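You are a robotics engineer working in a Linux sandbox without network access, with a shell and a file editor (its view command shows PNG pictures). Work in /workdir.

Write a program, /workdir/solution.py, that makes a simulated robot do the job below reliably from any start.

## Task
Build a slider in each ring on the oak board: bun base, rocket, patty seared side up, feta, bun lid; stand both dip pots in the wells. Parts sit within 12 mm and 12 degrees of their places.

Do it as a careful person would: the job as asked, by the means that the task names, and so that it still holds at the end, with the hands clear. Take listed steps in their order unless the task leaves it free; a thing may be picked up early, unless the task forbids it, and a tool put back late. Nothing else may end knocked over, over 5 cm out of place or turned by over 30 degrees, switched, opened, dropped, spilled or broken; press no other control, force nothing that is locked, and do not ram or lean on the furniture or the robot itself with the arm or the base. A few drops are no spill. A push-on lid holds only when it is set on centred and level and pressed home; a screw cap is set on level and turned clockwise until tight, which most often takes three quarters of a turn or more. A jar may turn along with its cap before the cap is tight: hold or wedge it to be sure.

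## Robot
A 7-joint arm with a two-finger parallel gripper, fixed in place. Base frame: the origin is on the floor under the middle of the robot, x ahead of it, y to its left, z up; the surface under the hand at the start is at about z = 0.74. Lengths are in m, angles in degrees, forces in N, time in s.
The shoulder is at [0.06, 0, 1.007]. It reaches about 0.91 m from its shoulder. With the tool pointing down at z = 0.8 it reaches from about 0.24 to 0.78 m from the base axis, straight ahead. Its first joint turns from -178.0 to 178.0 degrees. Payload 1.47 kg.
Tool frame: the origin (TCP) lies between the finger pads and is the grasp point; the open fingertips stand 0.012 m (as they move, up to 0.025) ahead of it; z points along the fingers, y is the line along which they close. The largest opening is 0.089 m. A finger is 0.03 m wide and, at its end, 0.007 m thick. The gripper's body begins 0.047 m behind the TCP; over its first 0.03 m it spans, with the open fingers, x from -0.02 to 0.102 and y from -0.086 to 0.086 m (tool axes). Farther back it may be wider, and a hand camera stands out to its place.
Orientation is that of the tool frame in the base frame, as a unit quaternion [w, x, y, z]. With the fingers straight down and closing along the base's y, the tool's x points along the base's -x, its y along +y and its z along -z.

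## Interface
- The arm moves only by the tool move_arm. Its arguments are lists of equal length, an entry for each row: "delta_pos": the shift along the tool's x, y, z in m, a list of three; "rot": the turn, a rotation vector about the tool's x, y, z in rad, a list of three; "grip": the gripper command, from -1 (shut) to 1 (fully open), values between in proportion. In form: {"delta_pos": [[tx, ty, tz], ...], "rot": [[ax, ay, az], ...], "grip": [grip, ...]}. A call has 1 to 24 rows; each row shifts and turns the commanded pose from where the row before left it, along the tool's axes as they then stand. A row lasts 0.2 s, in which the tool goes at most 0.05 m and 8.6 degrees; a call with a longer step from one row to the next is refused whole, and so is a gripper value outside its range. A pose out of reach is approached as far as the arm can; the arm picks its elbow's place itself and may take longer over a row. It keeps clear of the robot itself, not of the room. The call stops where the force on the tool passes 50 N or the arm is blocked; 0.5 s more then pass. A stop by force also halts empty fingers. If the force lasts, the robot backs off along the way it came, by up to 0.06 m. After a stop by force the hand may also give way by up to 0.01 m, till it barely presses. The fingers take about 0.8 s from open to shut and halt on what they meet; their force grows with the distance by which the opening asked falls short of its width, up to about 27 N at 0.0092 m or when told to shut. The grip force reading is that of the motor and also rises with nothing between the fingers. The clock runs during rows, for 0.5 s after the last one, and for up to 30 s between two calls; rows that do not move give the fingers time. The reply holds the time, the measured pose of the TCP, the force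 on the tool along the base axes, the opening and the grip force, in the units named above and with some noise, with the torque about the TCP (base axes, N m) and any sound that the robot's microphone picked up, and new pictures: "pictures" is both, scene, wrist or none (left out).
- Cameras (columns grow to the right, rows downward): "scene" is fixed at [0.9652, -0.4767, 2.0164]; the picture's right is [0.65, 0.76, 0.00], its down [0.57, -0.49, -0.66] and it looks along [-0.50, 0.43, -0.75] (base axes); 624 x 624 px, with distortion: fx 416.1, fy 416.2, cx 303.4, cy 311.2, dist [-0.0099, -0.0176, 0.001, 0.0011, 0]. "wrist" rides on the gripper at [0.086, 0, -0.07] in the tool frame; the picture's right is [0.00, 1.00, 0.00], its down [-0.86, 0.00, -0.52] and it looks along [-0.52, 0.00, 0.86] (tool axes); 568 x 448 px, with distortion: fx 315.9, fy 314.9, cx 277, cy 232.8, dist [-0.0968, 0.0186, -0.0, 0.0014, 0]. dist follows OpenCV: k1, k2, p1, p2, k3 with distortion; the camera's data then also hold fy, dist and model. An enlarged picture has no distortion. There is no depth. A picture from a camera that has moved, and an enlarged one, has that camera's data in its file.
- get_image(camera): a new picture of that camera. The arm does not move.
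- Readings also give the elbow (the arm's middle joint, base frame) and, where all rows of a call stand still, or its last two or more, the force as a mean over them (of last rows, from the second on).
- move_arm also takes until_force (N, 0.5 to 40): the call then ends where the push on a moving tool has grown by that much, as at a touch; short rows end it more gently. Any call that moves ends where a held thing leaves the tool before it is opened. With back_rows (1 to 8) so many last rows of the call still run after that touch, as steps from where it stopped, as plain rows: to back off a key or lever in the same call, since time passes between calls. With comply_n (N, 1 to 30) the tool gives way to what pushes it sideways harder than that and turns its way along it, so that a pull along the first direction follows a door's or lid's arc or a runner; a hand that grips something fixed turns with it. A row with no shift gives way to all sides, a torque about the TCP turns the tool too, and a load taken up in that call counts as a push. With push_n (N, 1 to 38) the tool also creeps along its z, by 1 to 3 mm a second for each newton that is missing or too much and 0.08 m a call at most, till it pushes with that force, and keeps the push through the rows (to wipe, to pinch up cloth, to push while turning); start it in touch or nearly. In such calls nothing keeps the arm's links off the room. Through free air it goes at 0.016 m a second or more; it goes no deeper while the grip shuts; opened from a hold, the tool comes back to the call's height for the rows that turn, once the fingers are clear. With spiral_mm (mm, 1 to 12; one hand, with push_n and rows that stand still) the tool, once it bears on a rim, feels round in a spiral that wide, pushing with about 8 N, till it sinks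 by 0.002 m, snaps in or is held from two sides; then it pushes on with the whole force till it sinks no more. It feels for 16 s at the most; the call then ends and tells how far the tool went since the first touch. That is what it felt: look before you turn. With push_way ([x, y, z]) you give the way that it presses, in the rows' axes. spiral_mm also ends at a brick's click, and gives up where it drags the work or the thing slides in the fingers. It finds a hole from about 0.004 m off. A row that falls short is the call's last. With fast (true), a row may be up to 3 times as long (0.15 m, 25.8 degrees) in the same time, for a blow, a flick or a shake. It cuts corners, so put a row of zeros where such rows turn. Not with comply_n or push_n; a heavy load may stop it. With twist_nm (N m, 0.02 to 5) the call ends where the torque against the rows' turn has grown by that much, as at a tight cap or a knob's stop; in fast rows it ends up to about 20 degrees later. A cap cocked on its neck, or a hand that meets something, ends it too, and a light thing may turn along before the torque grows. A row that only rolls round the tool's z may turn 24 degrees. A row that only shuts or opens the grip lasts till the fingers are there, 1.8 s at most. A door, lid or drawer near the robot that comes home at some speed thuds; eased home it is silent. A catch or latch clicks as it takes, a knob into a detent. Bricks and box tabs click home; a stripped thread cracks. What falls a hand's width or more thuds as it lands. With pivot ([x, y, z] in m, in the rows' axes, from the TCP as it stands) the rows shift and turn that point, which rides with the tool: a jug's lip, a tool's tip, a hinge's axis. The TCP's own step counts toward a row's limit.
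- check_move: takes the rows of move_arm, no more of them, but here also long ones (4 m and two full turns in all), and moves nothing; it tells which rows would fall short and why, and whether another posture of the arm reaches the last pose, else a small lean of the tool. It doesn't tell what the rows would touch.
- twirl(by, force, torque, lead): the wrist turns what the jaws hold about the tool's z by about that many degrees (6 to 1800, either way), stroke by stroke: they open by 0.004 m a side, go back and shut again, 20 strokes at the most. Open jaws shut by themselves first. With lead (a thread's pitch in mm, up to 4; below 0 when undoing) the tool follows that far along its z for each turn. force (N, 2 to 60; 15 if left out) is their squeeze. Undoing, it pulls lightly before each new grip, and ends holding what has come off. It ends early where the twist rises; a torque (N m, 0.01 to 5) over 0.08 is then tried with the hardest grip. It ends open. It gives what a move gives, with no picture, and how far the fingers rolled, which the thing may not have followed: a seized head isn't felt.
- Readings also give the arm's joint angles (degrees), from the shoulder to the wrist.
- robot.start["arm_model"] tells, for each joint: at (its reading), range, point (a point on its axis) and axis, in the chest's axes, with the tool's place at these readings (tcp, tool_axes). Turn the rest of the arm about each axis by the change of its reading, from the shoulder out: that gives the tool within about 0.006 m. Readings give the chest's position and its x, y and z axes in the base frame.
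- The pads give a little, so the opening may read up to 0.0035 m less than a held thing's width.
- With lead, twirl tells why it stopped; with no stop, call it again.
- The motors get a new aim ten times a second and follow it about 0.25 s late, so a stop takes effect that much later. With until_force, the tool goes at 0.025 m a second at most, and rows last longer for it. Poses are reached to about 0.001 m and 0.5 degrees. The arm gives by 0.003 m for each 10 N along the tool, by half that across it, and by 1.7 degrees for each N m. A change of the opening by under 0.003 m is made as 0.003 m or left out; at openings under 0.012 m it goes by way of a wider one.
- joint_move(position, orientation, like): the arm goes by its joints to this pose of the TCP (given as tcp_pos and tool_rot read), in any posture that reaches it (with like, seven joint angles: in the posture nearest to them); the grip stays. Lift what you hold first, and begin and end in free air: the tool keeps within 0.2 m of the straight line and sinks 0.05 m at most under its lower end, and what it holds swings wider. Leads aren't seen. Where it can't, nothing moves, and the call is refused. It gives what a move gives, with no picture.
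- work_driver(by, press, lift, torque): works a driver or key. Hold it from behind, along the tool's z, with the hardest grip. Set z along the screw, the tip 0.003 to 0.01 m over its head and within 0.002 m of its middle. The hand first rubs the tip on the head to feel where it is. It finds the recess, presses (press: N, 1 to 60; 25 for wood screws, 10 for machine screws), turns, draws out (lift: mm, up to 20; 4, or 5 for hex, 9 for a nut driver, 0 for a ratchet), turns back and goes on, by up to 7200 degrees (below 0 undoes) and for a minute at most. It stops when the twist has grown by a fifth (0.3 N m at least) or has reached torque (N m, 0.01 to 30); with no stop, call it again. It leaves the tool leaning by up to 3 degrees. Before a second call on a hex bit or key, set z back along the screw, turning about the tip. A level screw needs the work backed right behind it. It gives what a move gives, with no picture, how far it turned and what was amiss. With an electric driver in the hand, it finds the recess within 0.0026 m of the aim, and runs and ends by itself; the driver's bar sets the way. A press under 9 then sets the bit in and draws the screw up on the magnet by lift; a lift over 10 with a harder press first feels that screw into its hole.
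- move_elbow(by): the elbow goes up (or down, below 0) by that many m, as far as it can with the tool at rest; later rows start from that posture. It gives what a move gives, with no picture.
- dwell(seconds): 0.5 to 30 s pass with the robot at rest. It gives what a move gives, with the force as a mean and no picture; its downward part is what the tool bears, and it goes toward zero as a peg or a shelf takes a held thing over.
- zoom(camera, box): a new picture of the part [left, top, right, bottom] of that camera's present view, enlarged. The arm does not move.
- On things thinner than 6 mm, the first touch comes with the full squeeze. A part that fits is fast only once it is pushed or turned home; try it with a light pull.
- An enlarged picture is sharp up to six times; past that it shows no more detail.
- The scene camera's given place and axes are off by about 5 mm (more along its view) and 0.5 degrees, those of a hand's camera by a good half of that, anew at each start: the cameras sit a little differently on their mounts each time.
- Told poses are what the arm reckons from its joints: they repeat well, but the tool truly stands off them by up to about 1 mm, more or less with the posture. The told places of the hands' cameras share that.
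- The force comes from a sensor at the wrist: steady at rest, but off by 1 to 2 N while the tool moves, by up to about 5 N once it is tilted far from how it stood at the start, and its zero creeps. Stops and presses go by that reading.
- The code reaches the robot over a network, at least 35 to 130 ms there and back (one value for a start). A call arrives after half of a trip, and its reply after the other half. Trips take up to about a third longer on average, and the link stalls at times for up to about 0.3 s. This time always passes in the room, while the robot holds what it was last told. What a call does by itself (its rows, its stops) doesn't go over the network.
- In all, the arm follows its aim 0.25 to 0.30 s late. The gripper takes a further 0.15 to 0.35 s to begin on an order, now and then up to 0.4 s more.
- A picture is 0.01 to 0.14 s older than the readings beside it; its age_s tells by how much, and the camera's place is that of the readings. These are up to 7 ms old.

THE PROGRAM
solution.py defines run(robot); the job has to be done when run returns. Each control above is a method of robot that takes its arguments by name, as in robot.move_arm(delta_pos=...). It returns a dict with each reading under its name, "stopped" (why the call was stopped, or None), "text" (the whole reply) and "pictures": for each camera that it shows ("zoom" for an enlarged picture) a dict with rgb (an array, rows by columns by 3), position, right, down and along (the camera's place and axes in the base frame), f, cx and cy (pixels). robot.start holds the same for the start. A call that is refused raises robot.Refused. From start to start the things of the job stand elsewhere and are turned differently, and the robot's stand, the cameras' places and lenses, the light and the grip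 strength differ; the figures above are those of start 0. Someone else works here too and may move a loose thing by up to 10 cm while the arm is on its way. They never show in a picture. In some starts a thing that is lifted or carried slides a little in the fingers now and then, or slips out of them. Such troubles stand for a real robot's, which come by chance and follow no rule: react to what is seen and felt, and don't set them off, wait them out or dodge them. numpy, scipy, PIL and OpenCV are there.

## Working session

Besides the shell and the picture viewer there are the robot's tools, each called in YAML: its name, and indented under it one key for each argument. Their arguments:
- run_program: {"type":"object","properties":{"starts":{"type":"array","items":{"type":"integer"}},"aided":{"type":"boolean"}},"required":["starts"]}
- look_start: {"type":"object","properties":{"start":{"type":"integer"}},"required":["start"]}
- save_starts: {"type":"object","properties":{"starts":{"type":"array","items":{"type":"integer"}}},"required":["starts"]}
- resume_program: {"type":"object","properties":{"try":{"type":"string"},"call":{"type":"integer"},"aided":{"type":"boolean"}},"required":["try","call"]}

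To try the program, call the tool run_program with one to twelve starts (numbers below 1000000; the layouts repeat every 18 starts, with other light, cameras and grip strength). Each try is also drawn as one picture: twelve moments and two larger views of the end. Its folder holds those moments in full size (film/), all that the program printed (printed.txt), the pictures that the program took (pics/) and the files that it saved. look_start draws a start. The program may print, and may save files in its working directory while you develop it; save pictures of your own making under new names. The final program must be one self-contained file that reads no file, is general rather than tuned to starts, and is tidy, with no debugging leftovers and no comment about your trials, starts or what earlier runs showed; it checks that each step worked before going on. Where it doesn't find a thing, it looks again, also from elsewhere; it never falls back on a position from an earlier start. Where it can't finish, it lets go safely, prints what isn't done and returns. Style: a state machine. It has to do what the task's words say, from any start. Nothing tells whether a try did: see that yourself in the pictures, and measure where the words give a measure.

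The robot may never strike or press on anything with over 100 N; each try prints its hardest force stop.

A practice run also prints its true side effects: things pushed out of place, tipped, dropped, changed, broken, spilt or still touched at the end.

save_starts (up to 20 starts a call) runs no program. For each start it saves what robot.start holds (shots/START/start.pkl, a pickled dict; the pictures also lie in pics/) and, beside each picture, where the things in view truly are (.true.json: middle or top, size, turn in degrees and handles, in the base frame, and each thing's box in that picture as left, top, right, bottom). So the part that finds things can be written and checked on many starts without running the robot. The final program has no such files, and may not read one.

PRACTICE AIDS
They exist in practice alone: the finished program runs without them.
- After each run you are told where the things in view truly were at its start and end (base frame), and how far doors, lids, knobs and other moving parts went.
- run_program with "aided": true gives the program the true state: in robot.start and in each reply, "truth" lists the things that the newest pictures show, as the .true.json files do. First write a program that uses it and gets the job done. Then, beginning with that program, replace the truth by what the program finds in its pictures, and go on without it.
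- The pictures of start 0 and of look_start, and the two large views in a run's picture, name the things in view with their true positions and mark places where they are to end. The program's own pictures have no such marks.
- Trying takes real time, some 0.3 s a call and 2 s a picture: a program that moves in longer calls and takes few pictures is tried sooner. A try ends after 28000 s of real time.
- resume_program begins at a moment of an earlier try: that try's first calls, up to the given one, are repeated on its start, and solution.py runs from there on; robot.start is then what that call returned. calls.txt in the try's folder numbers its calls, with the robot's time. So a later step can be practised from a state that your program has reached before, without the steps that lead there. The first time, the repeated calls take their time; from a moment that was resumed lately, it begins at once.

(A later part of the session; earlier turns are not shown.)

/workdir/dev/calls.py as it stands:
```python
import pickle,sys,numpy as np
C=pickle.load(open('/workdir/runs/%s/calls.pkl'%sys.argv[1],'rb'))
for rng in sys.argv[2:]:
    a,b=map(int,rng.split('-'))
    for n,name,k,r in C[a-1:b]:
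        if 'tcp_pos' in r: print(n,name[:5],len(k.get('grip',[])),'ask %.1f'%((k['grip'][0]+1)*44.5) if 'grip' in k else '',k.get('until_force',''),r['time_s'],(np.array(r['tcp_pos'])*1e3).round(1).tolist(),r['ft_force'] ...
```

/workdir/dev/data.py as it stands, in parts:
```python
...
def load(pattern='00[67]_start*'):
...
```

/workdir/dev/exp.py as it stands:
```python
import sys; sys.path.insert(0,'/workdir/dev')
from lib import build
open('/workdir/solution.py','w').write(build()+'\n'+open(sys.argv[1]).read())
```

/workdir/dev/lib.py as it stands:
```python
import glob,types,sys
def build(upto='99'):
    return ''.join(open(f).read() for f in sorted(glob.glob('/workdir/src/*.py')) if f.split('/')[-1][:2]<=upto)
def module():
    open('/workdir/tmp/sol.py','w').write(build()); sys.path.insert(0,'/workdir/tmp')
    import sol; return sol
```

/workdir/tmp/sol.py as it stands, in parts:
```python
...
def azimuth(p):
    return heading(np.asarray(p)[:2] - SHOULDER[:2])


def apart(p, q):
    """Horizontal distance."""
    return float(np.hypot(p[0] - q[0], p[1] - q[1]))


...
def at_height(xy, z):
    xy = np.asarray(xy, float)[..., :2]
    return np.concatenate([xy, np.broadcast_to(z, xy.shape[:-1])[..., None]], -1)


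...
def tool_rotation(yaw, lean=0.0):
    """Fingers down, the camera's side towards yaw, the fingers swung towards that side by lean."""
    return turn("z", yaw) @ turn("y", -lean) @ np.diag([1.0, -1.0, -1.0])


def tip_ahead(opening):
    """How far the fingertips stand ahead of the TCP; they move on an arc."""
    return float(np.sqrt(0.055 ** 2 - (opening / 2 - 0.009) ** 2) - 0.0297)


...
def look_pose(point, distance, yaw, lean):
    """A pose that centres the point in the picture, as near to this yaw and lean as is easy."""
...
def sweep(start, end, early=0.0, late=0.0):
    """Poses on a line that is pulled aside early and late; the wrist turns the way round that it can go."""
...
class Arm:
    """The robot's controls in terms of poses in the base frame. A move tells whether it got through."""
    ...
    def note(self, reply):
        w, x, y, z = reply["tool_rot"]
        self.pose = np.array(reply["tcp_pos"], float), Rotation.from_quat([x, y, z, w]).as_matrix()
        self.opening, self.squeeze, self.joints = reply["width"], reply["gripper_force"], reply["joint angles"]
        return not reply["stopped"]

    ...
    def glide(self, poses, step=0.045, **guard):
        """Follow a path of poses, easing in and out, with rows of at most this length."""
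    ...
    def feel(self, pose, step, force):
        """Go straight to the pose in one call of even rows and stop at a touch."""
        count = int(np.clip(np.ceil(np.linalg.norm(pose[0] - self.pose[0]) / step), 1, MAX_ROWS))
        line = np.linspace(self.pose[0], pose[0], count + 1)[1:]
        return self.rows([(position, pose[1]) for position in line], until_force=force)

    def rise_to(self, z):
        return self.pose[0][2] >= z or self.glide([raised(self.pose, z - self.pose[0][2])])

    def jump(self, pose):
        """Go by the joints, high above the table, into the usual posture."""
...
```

```bash
cd /workdir; python3 - <<'EOF'
import pickle,glob,re
for d in sorted(glob.glob('runs/*/calls.pkl')):
    run=d.split('/')[1]
    if run[:3] not in('008','009','010','017'): continue
    C=pickle.load(open(d,'rb')); 
    L=[(int(l.split()[0]),l.split()[2].split('>')[0],l) for l in open('runs/%s/log.txt'%run) if l[0].isdigit()]
    ask=89; out=[]; pt=0
    for n,name,k,r in C:
        if 'width' not in r: continue
        new='grip' in k and abs((k['grip'][0]+1)*44.5-ask)>.1
        if 'grip' in k: ask=(k['grip'][0]+1)*44.5
        w=r['width']*1e3; gf=r['gripper_force']; left='left the tool' in (r.get('stopped') or '')
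        off=w-gf/2.93-ask
        st=next((s for m,s,l in L if m>=n),''); kind=[re.search(r'APPROACH (.*) at',l).group(1) for m,s,l in L if m<n and 'CHOOSE>APPROACH' in l][-1:] 
        if ask<52 and ask>30 and name!='get_image' and (left or abs(off)>1.5): out.append('%d %s %s %s%s ask %.1f w %.1f gf %.1f off %.1f dt %.1f'%(n,st,kind[0],'LEFT ' if left else '','closing' if new else name[:5],ask,w,gf,off,r['time_s']-pt))
        pt=r['time_s']
    print(run,len(out)); 
    for o in out[:14]: print('   ',o)
EOF
python3 - <<'EOF'
import pickle
C=pickle.load(open('/workdir/runs/017_start40/calls.pkl','rb'))
print(C[112][3]['text']); print(C[49][3].keys())
EOF
```

```text
008_start36 1
    94 GRIP rocket dwell ask 45.5 w 46.1 gf 22.3 off -7.0 dt 1.0
009_start36 0
009_start37 1
    323 CARRY bun lid LEFT move_ ask 45.0 w 44.7 gf 0.1 off -0.3 dt 1.8
009_start38 2
    178 GRIP feta closing ask 42.8 w 43.6 gf 16.9 off -4.9 dt 1.2
    415 GRIP dip pot closing ask 50.0 w 48.8 gf 4.7 off -2.8 dt 0.8
009_start39 16
    256 GRIP bun lid LEFT move_ ask 45.0 w 45.2 gf 0.0 off 0.2 dt 1.8
    322 CARRY dip pot move_ ask 43.8 w 48.0 gf 7.9 off 1.5 dt 5.4
    347 GRIP dip pot closing ask 46.0 w 49.6 gf 5.9 off 1.6 dt 1.5
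    349 GRIP dip pot dwell ask 46.0 w 49.6 gf 5.7 off 1.7 dt 1.2
    350 GRIP dip pot closing ask 50.0 w 49.6 gf 6.3 off -2.6 dt 0.8
    351 GRIP dip pot closing ask 44.4 w 49.6 gf 10.7 off 1.6 dt 1.3
    353 GRIP dip pot dwell ask 44.4 w 49.6 gf 10.8 off 1.6 dt 1.2
    355 CARRY dip pot move_ ask 44.4 w 49.6 gf 10.6 off 1.6 dt 5.4
    357 SET_DOWN dip pot move_ ask 44.4 w 49.6 gf 10.8 off 1.6 dt 1.4
    403 GRIP dip pot closing ask 43.8 w 48.4 gf 8.4 off 1.8 dt 1.3
    404 GRIP dip pot dwell ask 43.8 w 48.4 gf 9.1 off 1.5 dt 1.1
    405 GRIP dip pot dwell ask 43.8 w 48.4 gf 8.5 off 1.7 dt 1.1
    406 GRIP dip pot move_ ask 43.8 w 48.4 gf 8.5 off 1.7 dt 1.7
    407 CARRY dip pot move_ ask 43.8 w 48.4 gf 8.3 off 1.8 dt 5.0
010_start37 3
    36 GRIP bun base dwell ask 45.0 w 41.6 gf 15.7 off -8.8 dt 1.2
    37 GRIP bun base LEFT move_ ask 45.0 w 45.6 gf 1.3 off 0.2 dt 0.9
    312 CARRY bun lid LEFT move_ ask 45.0 w 44.7 gf 0.1 off -0.3 dt 4.2
010_start40 3
    38 CARRY bun base LEFT move_ ask 45.0 w 54.5 gf 0.0 off 9.5 dt 3.1
    200 GRIP patty LEFT closing ask 44.0 w 53.6 gf 0.8 off 9.3 dt 2.4
    317 GRIP feta LEFT closing ask 42.8 w 52.4 gf 0.0 off 9.6 dt 2.2
010_start41 0
010_start42 0
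010_start43 7
    34 GRIP bun base closing ask 45.0 w 40.3 gf 13.5 off -9.3 dt 2.0
    35 GRIP bun base dwell ask 45.0 w 40.3 gf 12.9 off -9.1 dt 1.1
    36 GRIP bun base dwell ask 45.0 w 40.3 gf 11.4 off -8.6 dt 1.1
    41 GRIP bun base LEFT closing ask 45.0 w 47.2 gf 4.8 off 0.6 dt 2.6
    195 GRIP patty closing ask 44.0 w 43.6 gf 5.8 off -2.4 dt 2.0
    211 GRIP patty LEFT closing ask 44.0 w 45.4 gf 1.7 off 0.8 dt 2.2
    387 CARRY bun lid LEFT move_ ask 45.0 w 45.4 gf 0.1 off 0.4 dt 3.4
017_start37 3
    35 GRIP bun base move_ ask 45.0 w 42.0 gf 14.7 off -8.0 dt 2.0
    36 CARRY bun base LEFT move_ ask 45.0 w 45.1 gf 0.0 off 0.1 dt 1.4
    334 CARRY dip pot LEFT move_ ask 45.0 w 44.7 gf 0.1 off -0.3 dt 2.5
017_start40 11
    51 SET_DOWN bun base LEFT move_ ask 45.0 w 46.1 gf 2.4 off 0.3 dt 4.4
    113 GRIP bun base LEFT closing ask 45.0 w 46.1 gf 2.4 off 0.3 dt 2.5
    126 GRIP rocket LEFT closing ask 45.5 w 47.6 gf 1.8 off 1.5 dt 2.3
    140 GRIP rocket closing ask 45.5 w 46.8 gf 9.0 off -1.8 dt 1.4
    200 GRIP patty closing ask 44.0 w 42.4 gf 17.8 off -7.7 dt 1.4
    202 GRIP patty closing ask 44.7 w 43.5 gf 3.0 off -2.2 dt 1.4
    203 GRIP patty move_ ask 44.7 w 43.3 gf 2.3 off -2.2 dt 1.4
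    204 CARRY patty move_ ask 44.7 w 43.3 gf 2.3 off -2.2 dt 5.8
    206 SET_DOWN patty move_ ask 44.7 w 43.5 gf 3.0 off -2.2 dt 4.6
    235 GRIP feta closing ask 42.1 w 43.5 gf 10.6 off -2.2 dt 1.4
    264 GRIP bun lid LEFT closing ask 45.0 w 45.6 gf 2.6 off -0.3 dt 3.0
017_start43 6
    34 GRIP bun base closing ask 45.0 w 47.5 gf 0.1 off 2.5 dt 2.1
    120 CARRY patty LEFT move_ ask 44.0 w 43.9 gf 0.0 off -0.1 dt 4.3
    201 GRIP feta closing ask 42.1 w 43.6 gf 9.1 off -1.6 dt 1.3
    266 GRIP bun lid LEFT closing ask 45.0 w 50.4 gf 9.0 off 2.3 dt 2.9
    268 GRIP bun lid LEFT closing ask 45.7 w 45.7 gf 4.3 off -1.5 dt 1.9
    269 GRIP bun lid LEFT move_ ask 45.7 w 43.9 gf 0.1 off -1.8 dt 1.1
time_s: 208.9
tcp_pos: [0.4777, 0.3684, 0.7648]
tool_rot: [0.0, 0.935, 0.355, -0.002]
ft_force: [0.3, -0.1, -0.1]
mean force: [0.06, 0.01, 0.58]
wrist_torque: [0.01, 0.06, -0.01]
width: 0.0461
gripper_force: 2.4
joint angles: [21.4, 35.0, 21.9, 106.8, -18.7, 41.8, 12.2]
elbow: [0.2469, 0.0939, 1.219]
joints allow a turn about the tool's z of: [210.0, -210.0]
chest position: [0.0002, 0.0001, 1.0069]
chest axes: [[1.0, 0.0, 0.0], [0.0, 1.0, 0.0], [0.0, 0.0, 1.0]]
stopped in row 1: the held thing left the tool; the commanded pose is now the measured one
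dict_keys(['stopped', 'text', 'taken'])
```

```bash
cd /workdir; python3 - <<'EOF'
import pickle,glob,re,numpy as np
from collections import Counter
for d in sorted(glob.glob('runs/*/calls.pkl')):
    run=d.split('/')[1]
    if run[:3] not in('008','009','010','017'): continue
    C=pickle.load(open(d,'rb')); ask=89; out=[]; pt=0; dts=[]; dto=[]; dw=[]
    for n,name,k,r in C:
        if 'width' not in r: continue
        old=ask
        if 'grip' in k: ask=(k['grip'][0]+1)*44.5
        w=r['width']*1e3; gf=r['gripper_force']; dt=r['time_s']-pt
        if (ask>52 or ask<30) and abs(w-ask)>1.2: out.append('%d %s %.0f>%.0f w %.1f gf %.1f'%(n,name[:5],old,ask,w,gf))
        if len(k.get('grip',[]))==1 and old-ask>20 and ask>30: dts.append(round(dt,1))
        if name=='dwell': dw.append(dt)
        pt=r['time_s']
    print(run,'dwell %.2f'%np.median(dw),'close dt',sorted(Counter(dts).items()),out[:8])
EOF
```

```text
008_start36 dwell 1.00 close dt [(1.3, 3), (1.4, 6), (1.5, 1), (1.6, 3), (1.8, 1), (2.5, 1)] []
009_start36 dwell 1.10 close dt [(1.1, 1), (1.3, 2), (1.4, 13), (1.5, 2), (2.1, 1), (2.3, 1)] []
009_start37 dwell 1.10 close dt [(1.3, 3), (1.4, 12), (1.5, 4), (1.7, 1), (2.3, 2)] []
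009_start38 dwell 1.10 close dt [(1.2, 4), (1.4, 14), (2.2, 3)] []
009_start39 dwell 1.20 close dt [(1.2, 1), (1.4, 3), (1.5, 14), (2.2, 1), (2.3, 1)] ['179 move_ 66>68 w 66.4 gf 0.1', '180 joint 68>68 w 66.4 gf 0.1', '181 move_ 68>68 w 66.4 gf 0.1', '183 move_ 68>68 w 66.4 gf 0.1', '184 move_ 68>68 w 66.4 gf 0.1', '185 move_ 68>68 w 66.4 gf 0.1']
010_start37 dwell 1.10 close dt [(1.2, 2), (1.3, 1), (1.4, 7), (1.5, 9), (1.7, 1)] []
010_start40 dwell 1.10 close dt [(1.2, 1), (1.3, 1), (1.4, 6), (1.5, 1), (1.6, 4), (1.7, 1), (1.8, 1), (1.9, 2), (2.0, 1), (2.1, 1), (2.2, 1), (2.4, 2)] []
010_start41 dwell 1.10 close dt [(1.2, 2), (1.3, 1), (1.4, 15), (1.6, 2), (1.8, 1)] ['252 move_ 66>68 w 66.4 gf 0.0', '254 move_ 68>68 w 66.4 gf 0.1', '255 move_ 68>68 w 66.4 gf 0.1', '256 move_ 68>68 w 66.4 gf 0.1']
010_start42 dwell 1.00 close dt [(1.2, 2), (1.3, 1), (1.4, 15)] []
010_start43 dwell 1.20 close dt [(1.2, 1), (1.4, 3), (1.5, 6), (1.6, 1), (1.7, 1), (2.0, 4), (2.1, 2), (2.2, 1), (2.3, 1)] []
017_start37 dwell 1.10 close dt [(1.4, 7), (1.5, 12), (2.0, 1)] []
017_start40 dwell 1.10 close dt [(1.2, 1), (1.4, 6), (1.5, 3), (1.6, 2), (1.7, 1), (1.9, 1), (2.3, 2), (2.5, 1), (3.0, 1)] ['210 move_ 66>68 w 65.9 gf 0.1', '212 move_ 68>68 w 65.9 gf 0.0', '213 move_ 68>68 w 65.9 gf 0.1', '214 move_ 68>68 w 65.9 gf 0.1']
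017_start43 dwell 1.20 close dt [(1.2, 1), (1.3, 2), (1.4, 2), (1.5, 8), (1.7, 1), (2.0, 1), (2.1, 3), (2.9, 1)] ['196 move_ 66>68 w 66.2 gf 0.0', '198 move_ 68>68 w 66.2 gf 0.0', '199 move_ 68>68 w 66.2 gf 0.1', '200 move_ 68>68 w 66.2 gf 0.0']
```

```bash
cd /workdir; python3 dev/calls.py 008_start36 92-96 | cut -c1-110; python3 dev/calls.py 010_start37 34-38 | cut -c1-110; cat > tmp/e5.py <<'EOF'
def run(robot):
    a=Arm(robot); g=lambda w:2*w/89-1; Z=[0,0,0]; T=[robot.start['time_s']]
    def mv(ws,d=0):
        r=robot.move_arm(delta_pos=[[d*(-1)**i,0,0] for i in range(len(ws))],rot=[Z]*len(ws),grip=[g(w) for w in ws]); a.note(r); dt=r['time_s']-T[0]; T[0]=r['time_s']
        return r['width']*1e3,r['gripper_force'],dt,bool(r['stopped'])
    a.jump(look_pose(np.array([.5,.25,.74]),.4,20,31)); ts=robot.get_image(camera='wrist')['truth']
    ts=sorted([t for t in ts if t['name'].startswith('bun') and t['tilt']<2],key=lambda t:apart(t['centre'],(.45,.25)))
    methods={'A':lambda:mv([45]),'B':lambda:(mv([57]),mv([45]))[1],'C':lambda:mv([62,58,54.5,51.3,48.2,45,45,45],.0002),'D':lambda:mv([45]*6,.0002),'E':lambda:mv([47.5])}
    for t,(name,f) in zip(ts,methods.items()):
        c=np.array(t['centre']); z=c[2]-t['size'][2]/2+.002+tip_ahead(.045); R=tool_rotation(azimuth(c)); a.ask=.07
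        a.rise_to(.85); a.glide(sweep(a.pose,(at_height(c,.85),R))); a.glide([(at_height(c,z+.03),R)]); a.feel((at_height(c,z),R),.004,3.5)
        out=[]
        for i in range(14):
            mv([70]); w,f1,dt,st=f(); ask=47.5 if name=='E' else 45; w2,f2,dt2,st2=mv([ask]*4,.0002)
            out.append('%.1f/%.1f/%.1fs%s'%(w,f1,dt,'!'*st)+('>%.1f/%.1f%s'%(w2,f2,'!'*st2) if abs(w2-w)>.4 or st2 else ''))
        mv([70]); print(name,t['name'],' '.join(out))
    a.ask=.07; a.rise_to(.9)
EOF
python3 dev/exp.py tmp/e5.py
```

```text
92 move_ 1 ask 74.0  163.1 [383.4, -184.1, 771.5] [0.3, -0.2, 0.3] w 0.0742 0.0  
93 move_ 1 ask 45.5  164.7 [383.3, -184.4, 771.8] [-0.1, -0.2, 0.7] w 0.0479 3.5  
94 dwell 0   165.7 [383.2, -184.5, 771.8] [-0.1, -0.1, 1.3] w 0.0461 22.3  
95 dwell 0   166.7 [383.3, -184.6, 771.7] [0.0, -0.2, 0.5] w 0.0472 3.6  
96 move_ 5 ask 45.5  168.3 [383.3, -184.2, 791.1] [0.0, -0.2, 0.1] w 0.0472 3.4  
34 move_ 1 ask 45.0  67.6 [441.4, 432.7, 774.3] [0.3, 0.2, 0.8] w 0.0464 3.0  
35 dwell 0   68.7 [441.5, 432.8, 774.3] [0.3, 0.2, 2.5] w 0.046 4.7  
36 dwell 0   69.9 [441.5, 432.7, 774.3] [0.0, -0.5, 2.8] w 0.0416 15.7  
37 move_ 5 ask 45.0  70.8 [441.6, 432.4, 780.2] [0.0, 0.0, -0.4] w 0.0456 1.3 stopped in row 2: the held thing
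38 dwell 0   71.9 [441.4, 432.4, 780.0] [0.3, 0.0, -0.4] w 0.0456 1.5  
```

run_program:
  starts: [40,42]
  aided: true

```text
start 40: the program ran to its end; ended at 398 s after 251 calls; force stops 0; side effects: slider base broken; slider base broken; slider top broken; picture: runs/018_start40/film.png
truly, at the start (base frame, m): oak tasting board middle [0.597, -0.09, 0.749], turned -90.0 degrees; bun base middle [0.507, 0.224, 0.756], turned -178.0 degrees; bun base middle [0.415, 0.35, 0.748], turned 87.0 degrees; bun base middle [0.59, 0.234, 0.756], turned -176.0 degrees; rocket tuft middle [0.497, -0.295, 0.753], turned 127.0 degrees; rocket tuft middle [0.388, -0.3, 0.745], turned 118.0 degrees; rocket tuft middle [0.759, -0.349, 0.745], turned 25.0 degrees; goat patty middle [0.392, -0.398, 0.749], turned -160.0 degrees; goat patty middle [0.541, -0.378, 0.757], turned 116.0 degrees; goat patty middle [0.67, -0.314, 0.757], turned -41.0 degrees; feta slice middle [0.427, -0.475, 0.753], turned -24.0 degrees; feta slice middle [0.552, -0.497, 0.753], turned -103.0 degrees; feta slice middle [0.638, -0.497, 0.753], turned -56.0 degrees; bun lid middle [0.369, 0.151, 0.757], turned -39.0 degrees; bun lid middle [0.504, 0.147, 0.759], turned -143.0 degrees; bun lid middle [0.59, 0.347, 0.751], turned 103.0 degrees
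truly, at the end (base frame, m): oak tasting board middle [0.597, -0.09, 0.749], turned -90.0 degrees; bun base middle [0.51, 0.224, 0.756], turned -175.0 degrees; bun base middle [0.417, 0.35, 0.748], turned 89.0 degrees; bun base middle [0.59, 0.233, 0.756], turned -171.0 degrees; rocket tuft middle [0.497, -0.295, 0.753], turned 127.0 degrees; rocket tuft middle [0.388, -0.3, 0.745], turned 118.0 degrees; rocket tuft middle [0.759, -0.349, 0.745], turned 25.0 degrees; goat patty middle [0.392, -0.398, 0.749], turned -160.0 degrees; goat patty middle [0.541, -0.378, 0.757], turned 116.0 degrees; goat patty middle [0.67, -0.314, 0.757], turned -41.0 degrees; feta slice middle [0.427, -0.475, 0.753], turned -24.0 degrees; feta slice middle [0.552, -0.497, 0.753], turned -103.0 degrees; feta slice middle [0.638, -0.497, 0.753], turned -56.0 degrees; bun lid middle [0.368, 0.151, 0.757], turned -39.0 degrees; bun lid middle [0.508, 0.148, 0.759], turned -147.0 degrees; bun lid middle [0.591, 0.347, 0.751], turned 108.0 degrees
A bun base 45.6/4.5/2.1s 42.8/20.9/1.6s>46.1/2.0! 45.6/1.3/1.6s 46.1/1.2/2.2s! 45.6/1.9/1.4s 46.1/1.7/2.1s!>45.6/1.4 45.6/1.7/1.4s>45.2/1.9 46.1/1.5/2.1s!>45.6/1.7 45.6/1.1/1.4s 46.1/2.0/2.1s! 45.6/2.4/1.3s 46.1/1.2/2.3s! 44.8/2.1/2.1s 45.2/2.6/1.4s
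B bun base 46.1/1.9/2.3s!>45.6/1.4 45.6/2.3/1.2s>45.2/1.8 45.6/0.8/2.1s!>45.2/0.6 44.4/2.9/1.5s 44.4/1.6/1.3s 44.4/2.5/1.5s 44.4/2.5/1.4s 44.0/9.3/1.0s>54.5/0.0! 44.4/2.3/1.4s 44.4/1.7/1.4s 44.4/2.0/1.4s 45.6/1.6/2.1s!>45.2/0.8 44.4/2.2/1.4s 44.8/2.4/1.2s
C bun lid 45.6/1.8/3.4s!>45.2/1.4 45.6/1.3/3.5s!>45.2/1.1 43.5/2.3/2.8s 43.5/2.3/2.8s 43.5/1.5/2.8s 43.5/1.9/2.8s 45.6/1.6/3.2s!>45.2/0.7 45.6/1.6/3.0s!>45.2/1.3 45.6/1.5/3.1s!>45.2/1.1 46.3/0.9/3.0s!>45.2/2.2 45.6/1.5/3.3s!>45.2/0.9 46.1/0.6/3.3s!>45.6/0.7 45.2/1.3/2.4s 45.6/1.9/3.0s!>45.2/1.5
D bun base 44.0/5.2/2.7s 46.1/2.8/2.4s 46.1/3.0/2.4s 46.1/2.7/2.6s 46.1/3.2/2.4s 46.1/3.3/2.6s 46.1/2.8/2.2s 46.1/2.4/2.6s 46.1/2.9/2.4s 46.1/2.9/2.4s 46.1/2.9/2.6s 46.1/3.3/2.6s 46.1/3.1/2.4s 46.1/3.2/2.4s
E bun lid 46.3/3.8/1.4s 48.0/2.4/1.5s 47.6/1.2/2.1s! 46.3/1.6/1.4s 48.0/1.2/1.3s 46.8/0.2/1.6s 47.2/1.8/1.2s 47.2/2.1/1.4s 47.2/2.1/1.2s 47.2/1.8/1.2s 47.6/1.6/1.2s 48.0/1.4/1.4s 46.8/1.0/1.6s 46.8/1.6/1.4s

start 42: the program ran to its end; ended at 387 s after 251 calls; force stops 0; side effects: none; picture: runs/018_start42/film.png
truly, at the start (base frame, m): oak tasting board middle [0.441, 0.019, 0.749], turned -85.0 degrees; bun base middle [0.24, 0.305, 0.756], turned 9.0 degrees; bun base middle [0.259, 0.461, 0.748], turned -116.0 degrees; bun base middle [0.43, 0.351, 0.756], turned -174.0 degrees; rocket tuft middle [0.246, -0.141, 0.745], turned 107.0 degrees; rocket tuft middle [0.425, -0.225, 0.753], turned -133.0 degrees; rocket tuft middle [0.534, -0.211, 0.753], turned 45.0 degrees; goat patty middle [0.307, -0.261, 0.757], turned -38.0 degrees; goat patty middle [0.402, -0.31, 0.757], turned -163.0 degrees; goat patty middle [0.667, -0.183, 0.749], turned -16.0 degrees; feta slice middle [0.478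, -0.391, 0.753], turned 164.0 degrees; feta slice middle [0.402, -0.397, 0.753], turned -103.0 degrees; bun lid middle [0.326, 0.367, 0.759], turned -2.0 degrees; bun lid middle [0.343, 0.281, 0.759], turned 173.0 degrees; bun lid middle [0.433, 0.264, 0.759], turned -94.0 degrees; dip pot middle [0.611, 0.35, 0.758], turned -67.0 degrees
truly, at the end (base frame, m): oak tasting board middle [0.441, 0.019, 0.749], turned -85.0 degrees; bun base middle [0.24, 0.305, 0.756], turned 15.0 degrees; bun base middle [0.259, 0.461, 0.748], turned -116.0 degrees; bun base middle [0.429, 0.351, 0.756], turned 179.0 degrees; rocket tuft middle [0.425, -0.225, 0.753], turned -133.0 degrees; goat patty middle [0.307, -0.261, 0.757], turned -38.0 degrees; goat patty middle [0.402, -0.31, 0.757], turned -163.0 degrees; goat patty middle [0.667, -0.183, 0.749], turned -16.0 degrees; feta slice middle [0.478, -0.391, 0.753], turned 164.0 degrees; feta slice middle [0.402, -0.397, 0.753], turned -103.0 degrees; bun lid middle [0.327, 0.367, 0.759], turned 1.0 degrees; bun lid middle [0.343, 0.281, 0.759], turned 178.0 degrees; bun lid middle [0.414, 0.274, 0.759], turned -95.0 degrees; dip pot middle [0.611, 0.35, 0.758], turned -67.0 degrees; dip pot middle [0.506, 0.286, 0.766], turned -10.0 degrees; bun board middle [0.388, 0.306, 0.744], turned -88.0 degrees
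A bun lid 45.1/0.9/1.4s 45.1/0.5/1.2s 45.1/0.3/1.2s>45.6/0.1 46.0/1.4/1.4s 45.1/0.8/1.4s 45.1/0.4/1.4s 45.1/0.6/1.4s 45.6/0.6/1.2s 45.6/0.3/1.4s 44.9/0.9/1.4s 44.9/0.2/1.4s 44.9/0.9/1.3s 45.1/1.1/1.2s 45.1/0.3/1.2s
B bun base 46.8/4.0/1.2s 46.8/2.8/1.2s 46.8/3.0/1.2s 46.0/3.9/1.4s 46.4/4.4/1.2s 46.8/3.9/1.2s>46.4/3.3 46.8/3.5/1.2s>46.4/2.9 46.8/3.4/1.2s>46.4/2.5 46.4/2.8/1.4s 46.4/2.5/1.4s 46.4/3.0/1.2s 46.4/3.4/1.2s 46.4/3.6/1.2s 46.4/3.0/1.2s
C bun lid 46.8/2.4/2.6s 46.4/3.1/3.0s 46.4/3.4/3.2s 46.4/2.5/2.5s 46.4/2.7/2.5s 46.4/3.3/2.4s 46.4/2.6/2.7s 45.6/3.9/2.6s 46.4/2.7/2.6s 46.0/2.8/2.8s 46.4/2.5/2.6s 46.0/3.1/2.8s 46.0/2.7/2.6s 46.4/2.4/3.0s
D bun lid 46.8/2.5/2.4s 46.8/2.9/2.4s 46.8/2.9/2.3s 46.0/3.8/2.2s 46.4/3.2/2.4s 46.4/3.0/2.4s 46.4/2.9/2.4s 46.8/2.7/2.2s 46.8/2.8/2.4s 46.8/3.3/2.4s 46.8/2.9/2.4s 46.8/2.4/2.5s 46.8/3.4/2.4s 46.8/2.9/2.4s
E bun base 48.4/1.8/1.4s 48.4/3.1/1.4s 48.8/2.1/1.1s>48.4/1.5 48.4/2.1/1.4s 48.0/2.2/1.4s 48.4/2.1/1.4s 48.4/2.3/1.4s 48.0/2.3/1.3s 48.4/2.1/1.2s 48.0/1.6/1.4s 48.4/2.2/1.2s 47.5/1.9/1.4s 48.4/2.7/1.4s 48.0/1.8/1.4s
```

```bash
cd /workdir; cat > tmp/e5.py <<'EOF'
def run(robot):
    a=Arm(robot); g=lambda w:2*w/89-1; Z=[0,0,0]; T=[robot.start['time_s']]
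    def mv(ws,d=0):
        r=robot.move_arm(delta_pos=[[d*(-1)**i,0,0] for i in range(len(ws))],rot=[Z]*len(ws),grip=[g(w) for w in ws]); a.note(r); dt=r['time_s']-T[0]; T[0]=r['time_s']
        return r['width']*1e3,r['gripper_force'],dt,bool(r['stopped'])
    a.jump(look_pose(np.array([.5,.25,.74]),.4,20,31)); ts=robot.get_image(camera='wrist')['truth']
    ts=sorted([t for t in ts if t['name'].startswith('bun') and t['tilt']<2],key=lambda t:apart(t['centre'],(.45,.25)))
    M={'A70':(70,[45],0),'D70':(70,[45]*6,.0002),'D78':(78,[45]*6,.0002),'D74':(74,[45]*6,.0002),'D63':(63.2,[45]*6,.0002),'D58':(58,[45]*6,.0002),'D54':(54,[45]*6,.0002),'W70':(70,[45]*6,.002),'air':(89,[64],0),'airD':(89,[64]*4,.0002)}
    out={k:[] for k in M}
    for t in ts[:2]:
        c=np.array(t['centre']); z=c[2]-t['size'][2]/2+.003+tip_ahead(.045); R=tool_rotation(azimuth(c)); a.ask=.07
        a.rise_to(.85); a.glide(sweep(a.pose,(at_height(c,.85),R))); a.glide([(at_height(c,z+.03),R)]); a.feel((at_height(c,z),R),.004,3.5)
        for i in range(6):
            for k,(o,ws,d) in M.items():
                mv([70]); o==70 or mv([o]); w,f1,dt,st=mv(ws,d); w2,f2,dt2,st2=mv([ws[0]]*4,.0002)
                out[k].append('%.1f/%.1f/%.1fs%s'%(w,f1,dt,'!'*st)+('>%.1f/%.1f%s'%(w2,f2,'!'*st2) if abs(w2-w)>.5 or st2 else ''))
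        mv([70])
    open('out.txt','w').write('\n'.join(k+' '+' '.join(v) for k,v in out.items())+'\n')
    a.ask=.07; a.rise_to(.9)
EOF
python3 dev/exp.py tmp/e5.py
```

```text
(no output)
```

run_program:
  starts: [40]
  aided: true

```text
start 40: the program ran to its end; ended at 696 s after 456 calls; force stops 0; side effects: slider base broken; picture: runs/019_start40/film.png
truly, at the start (base frame, m): oak tasting board middle [0.597, -0.09, 0.749], turned -90.0 degrees; bun base middle [0.507, 0.224, 0.756], turned -178.0 degrees; bun base middle [0.415, 0.35, 0.748], turned 87.0 degrees; bun base middle [0.59, 0.234, 0.756], turned -176.0 degrees; rocket tuft middle [0.497, -0.295, 0.753], turned 127.0 degrees; rocket tuft middle [0.388, -0.3, 0.745], turned 118.0 degrees; rocket tuft middle [0.759, -0.349, 0.745], turned 25.0 degrees; goat patty middle [0.392, -0.398, 0.749], turned -160.0 degrees; goat patty middle [0.541, -0.378, 0.757], turned 116.0 degrees; goat patty middle [0.67, -0.314, 0.757], turned -41.0 degrees; feta slice middle [0.427, -0.475, 0.753], turned -24.0 degrees; feta slice middle [0.552, -0.497, 0.753], turned -103.0 degrees; feta slice middle [0.638, -0.497, 0.753], turned -56.0 degrees; bun lid middle [0.369, 0.151, 0.757], turned -39.0 degrees; bun lid middle [0.504, 0.147, 0.759], turned -143.0 degrees; bun lid middle [0.59, 0.347, 0.751], turned 103.0 degrees
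truly, at the end (base frame, m): oak tasting board middle [0.597, -0.09, 0.749], turned -90.0 degrees; bun base middle [0.506, 0.225, 0.756], turned -169.0 degrees; bun base middle [0.499, 0.369, 0.748], turned 88.0 degrees; bun base middle [0.59, 0.234, 0.756], turned -176.0 degrees; rocket tuft middle [0.497, -0.295, 0.753], turned 127.0 degrees; rocket tuft middle [0.388, -0.3, 0.745], turned 118.0 degrees; rocket tuft middle [0.759, -0.349, 0.745], turned 25.0 degrees; goat patty middle [0.392, -0.398, 0.749], turned -160.0 degrees; goat patty middle [0.541, -0.378, 0.757], turned 116.0 degrees; goat patty middle [0.67, -0.314, 0.757], turned -41.0 degrees; feta slice middle [0.427, -0.475, 0.753], turned -24.0 degrees; feta slice middle [0.552, -0.497, 0.753], turned -103.0 degrees; feta slice middle [0.638, -0.497, 0.753], turned -56.0 degrees; bun lid middle [0.368, 0.151, 0.757], turned -39.0 degrees; bun lid middle [0.504, 0.147, 0.759], turned -143.0 degrees; bun lid middle [0.59, 0.347, 0.751], turned 103.0 degrees
```

```bash
cd /workdir; cat runs/019_start40/out.txt
```

```text
A70 46.3/3.8/1.4s 45.6/1.9/1.4s 45.2/1.8/1.3s 45.6/1.6/1.2s 45.6/1.7/1.4s 45.6/1.1/1.4s 44.8/0.1/1.4s 44.8/0.0/1.2s 44.8/0.0/1.2s 44.8/0.2/1.2s 44.8/0.0/1.4s 44.8/0.1/1.5s
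D70 46.1/6.0/2.5s!>45.6/3.1! 45.2/1.9/2.4s 46.1/2.1/2.2s! 46.1/1.6/2.1s!>45.2/0.8 44.8/1.6/2.2s 44.4/1.9/2.6s 44.8/0.1/2.2s 44.8/0.1/2.4s 44.8/0.2/2.4s 44.8/0.1/2.2s 44.8/0.1/2.4s 44.8/0.1/2.4s
D78 54.7/0.0/2.3s! 45.6/1.8/2.3s! 45.2/1.9/2.4s 44.0/2.3/2.6s 45.2/0.9/2.4s 43.5/2.4/2.2s 44.8/0.1/2.2s 44.8/0.0/2.4s 44.8/0.0/2.4s 44.8/0.1/2.4s 44.8/0.0/2.4s 44.8/0.1/2.7s
D74 46.1/1.8/2.1s! 46.1/1.4/2.2s! 46.1/2.0/2.2s! 45.6/0.7/2.4s 44.0/1.2/2.2s 45.2/1.2/2.4s 44.8/0.1/2.4s 44.8/0.1/2.2s 44.8/0.0/2.4s 44.8/0.0/2.4s 44.8/0.2/2.4s 44.8/0.1/2.4s
D63 45.6/1.8/2.2s 45.6/1.8/2.2s 45.2/1.5/2.3s 44.4/1.2/2.4s 43.5/1.9/2.5s 43.5/2.4/2.2s 44.8/0.0/2.5s 44.8/0.0/2.4s 44.8/0.0/2.4s 44.8/0.1/2.2s 44.8/0.1/2.2s 44.8/0.0/2.2s
D58 46.1/1.4/2.2s! 45.6/1.4/1.9s! 45.6/1.8/2.2s! 50.8/1.9/2.1s!>44.8/2.0 45.2/1.3/2.2s 45.2/1.2/2.4s 44.8/0.1/2.2s 44.8/0.1/2.2s 44.8/0.1/2.2s 44.8/0.0/2.2s 44.8/0.1/2.2s 44.8/0.1/2.2s
D54 45.6/1.1/2.2s 45.2/1.8/2.2s 46.1/2.8/1.9s! 45.2/0.9/2.2s 44.8/1.6/2.4s 44.4/1.3/2.4s 44.8/0.1/2.1s 44.8/0.1/2.2s 44.8/0.1/2.3s 44.8/0.1/2.0s 44.8/0.1/2.2s 44.8/0.0/2.2s
W70 45.2/1.0/1.8s 43.5/2.7/1.8s 44.4/1.5/1.8s 44.4/1.4/1.8s 45.2/1.5/1.8s 44.4/1.5/1.8s 44.8/0.0/1.8s 44.8/0.0/1.8s 44.8/0.1/1.8s 44.8/0.0/1.8s 44.8/0.1/1.8s 44.8/0.1/1.8s
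air 64.0/0.0/1.6s 63.6/0.1/1.3s 64.0/0.1/1.4s 64.0/0.2/1.2s 64.0/0.0/1.5s 64.0/0.1/1.4s 64.0/0.2/1.2s 64.0/0.2/1.4s 64.0/0.2/1.4s 64.0/0.0/1.2s 64.0/0.1/1.2s 64.0/0.2/1.5s
airD 64.0/0.0/2.0s 63.6/0.1/2.0s 64.0/0.0/1.8s 64.0/0.0/2.0s 64.0/0.0/1.8s 64.0/0.0/2.4s 64.0/0.0/2.0s 64.0/0.0/2.0s 64.0/0.0/2.0s 64.0/0.1/2.2s 64.0/0.0/2.4s 64.0/0.1/2.0s
```

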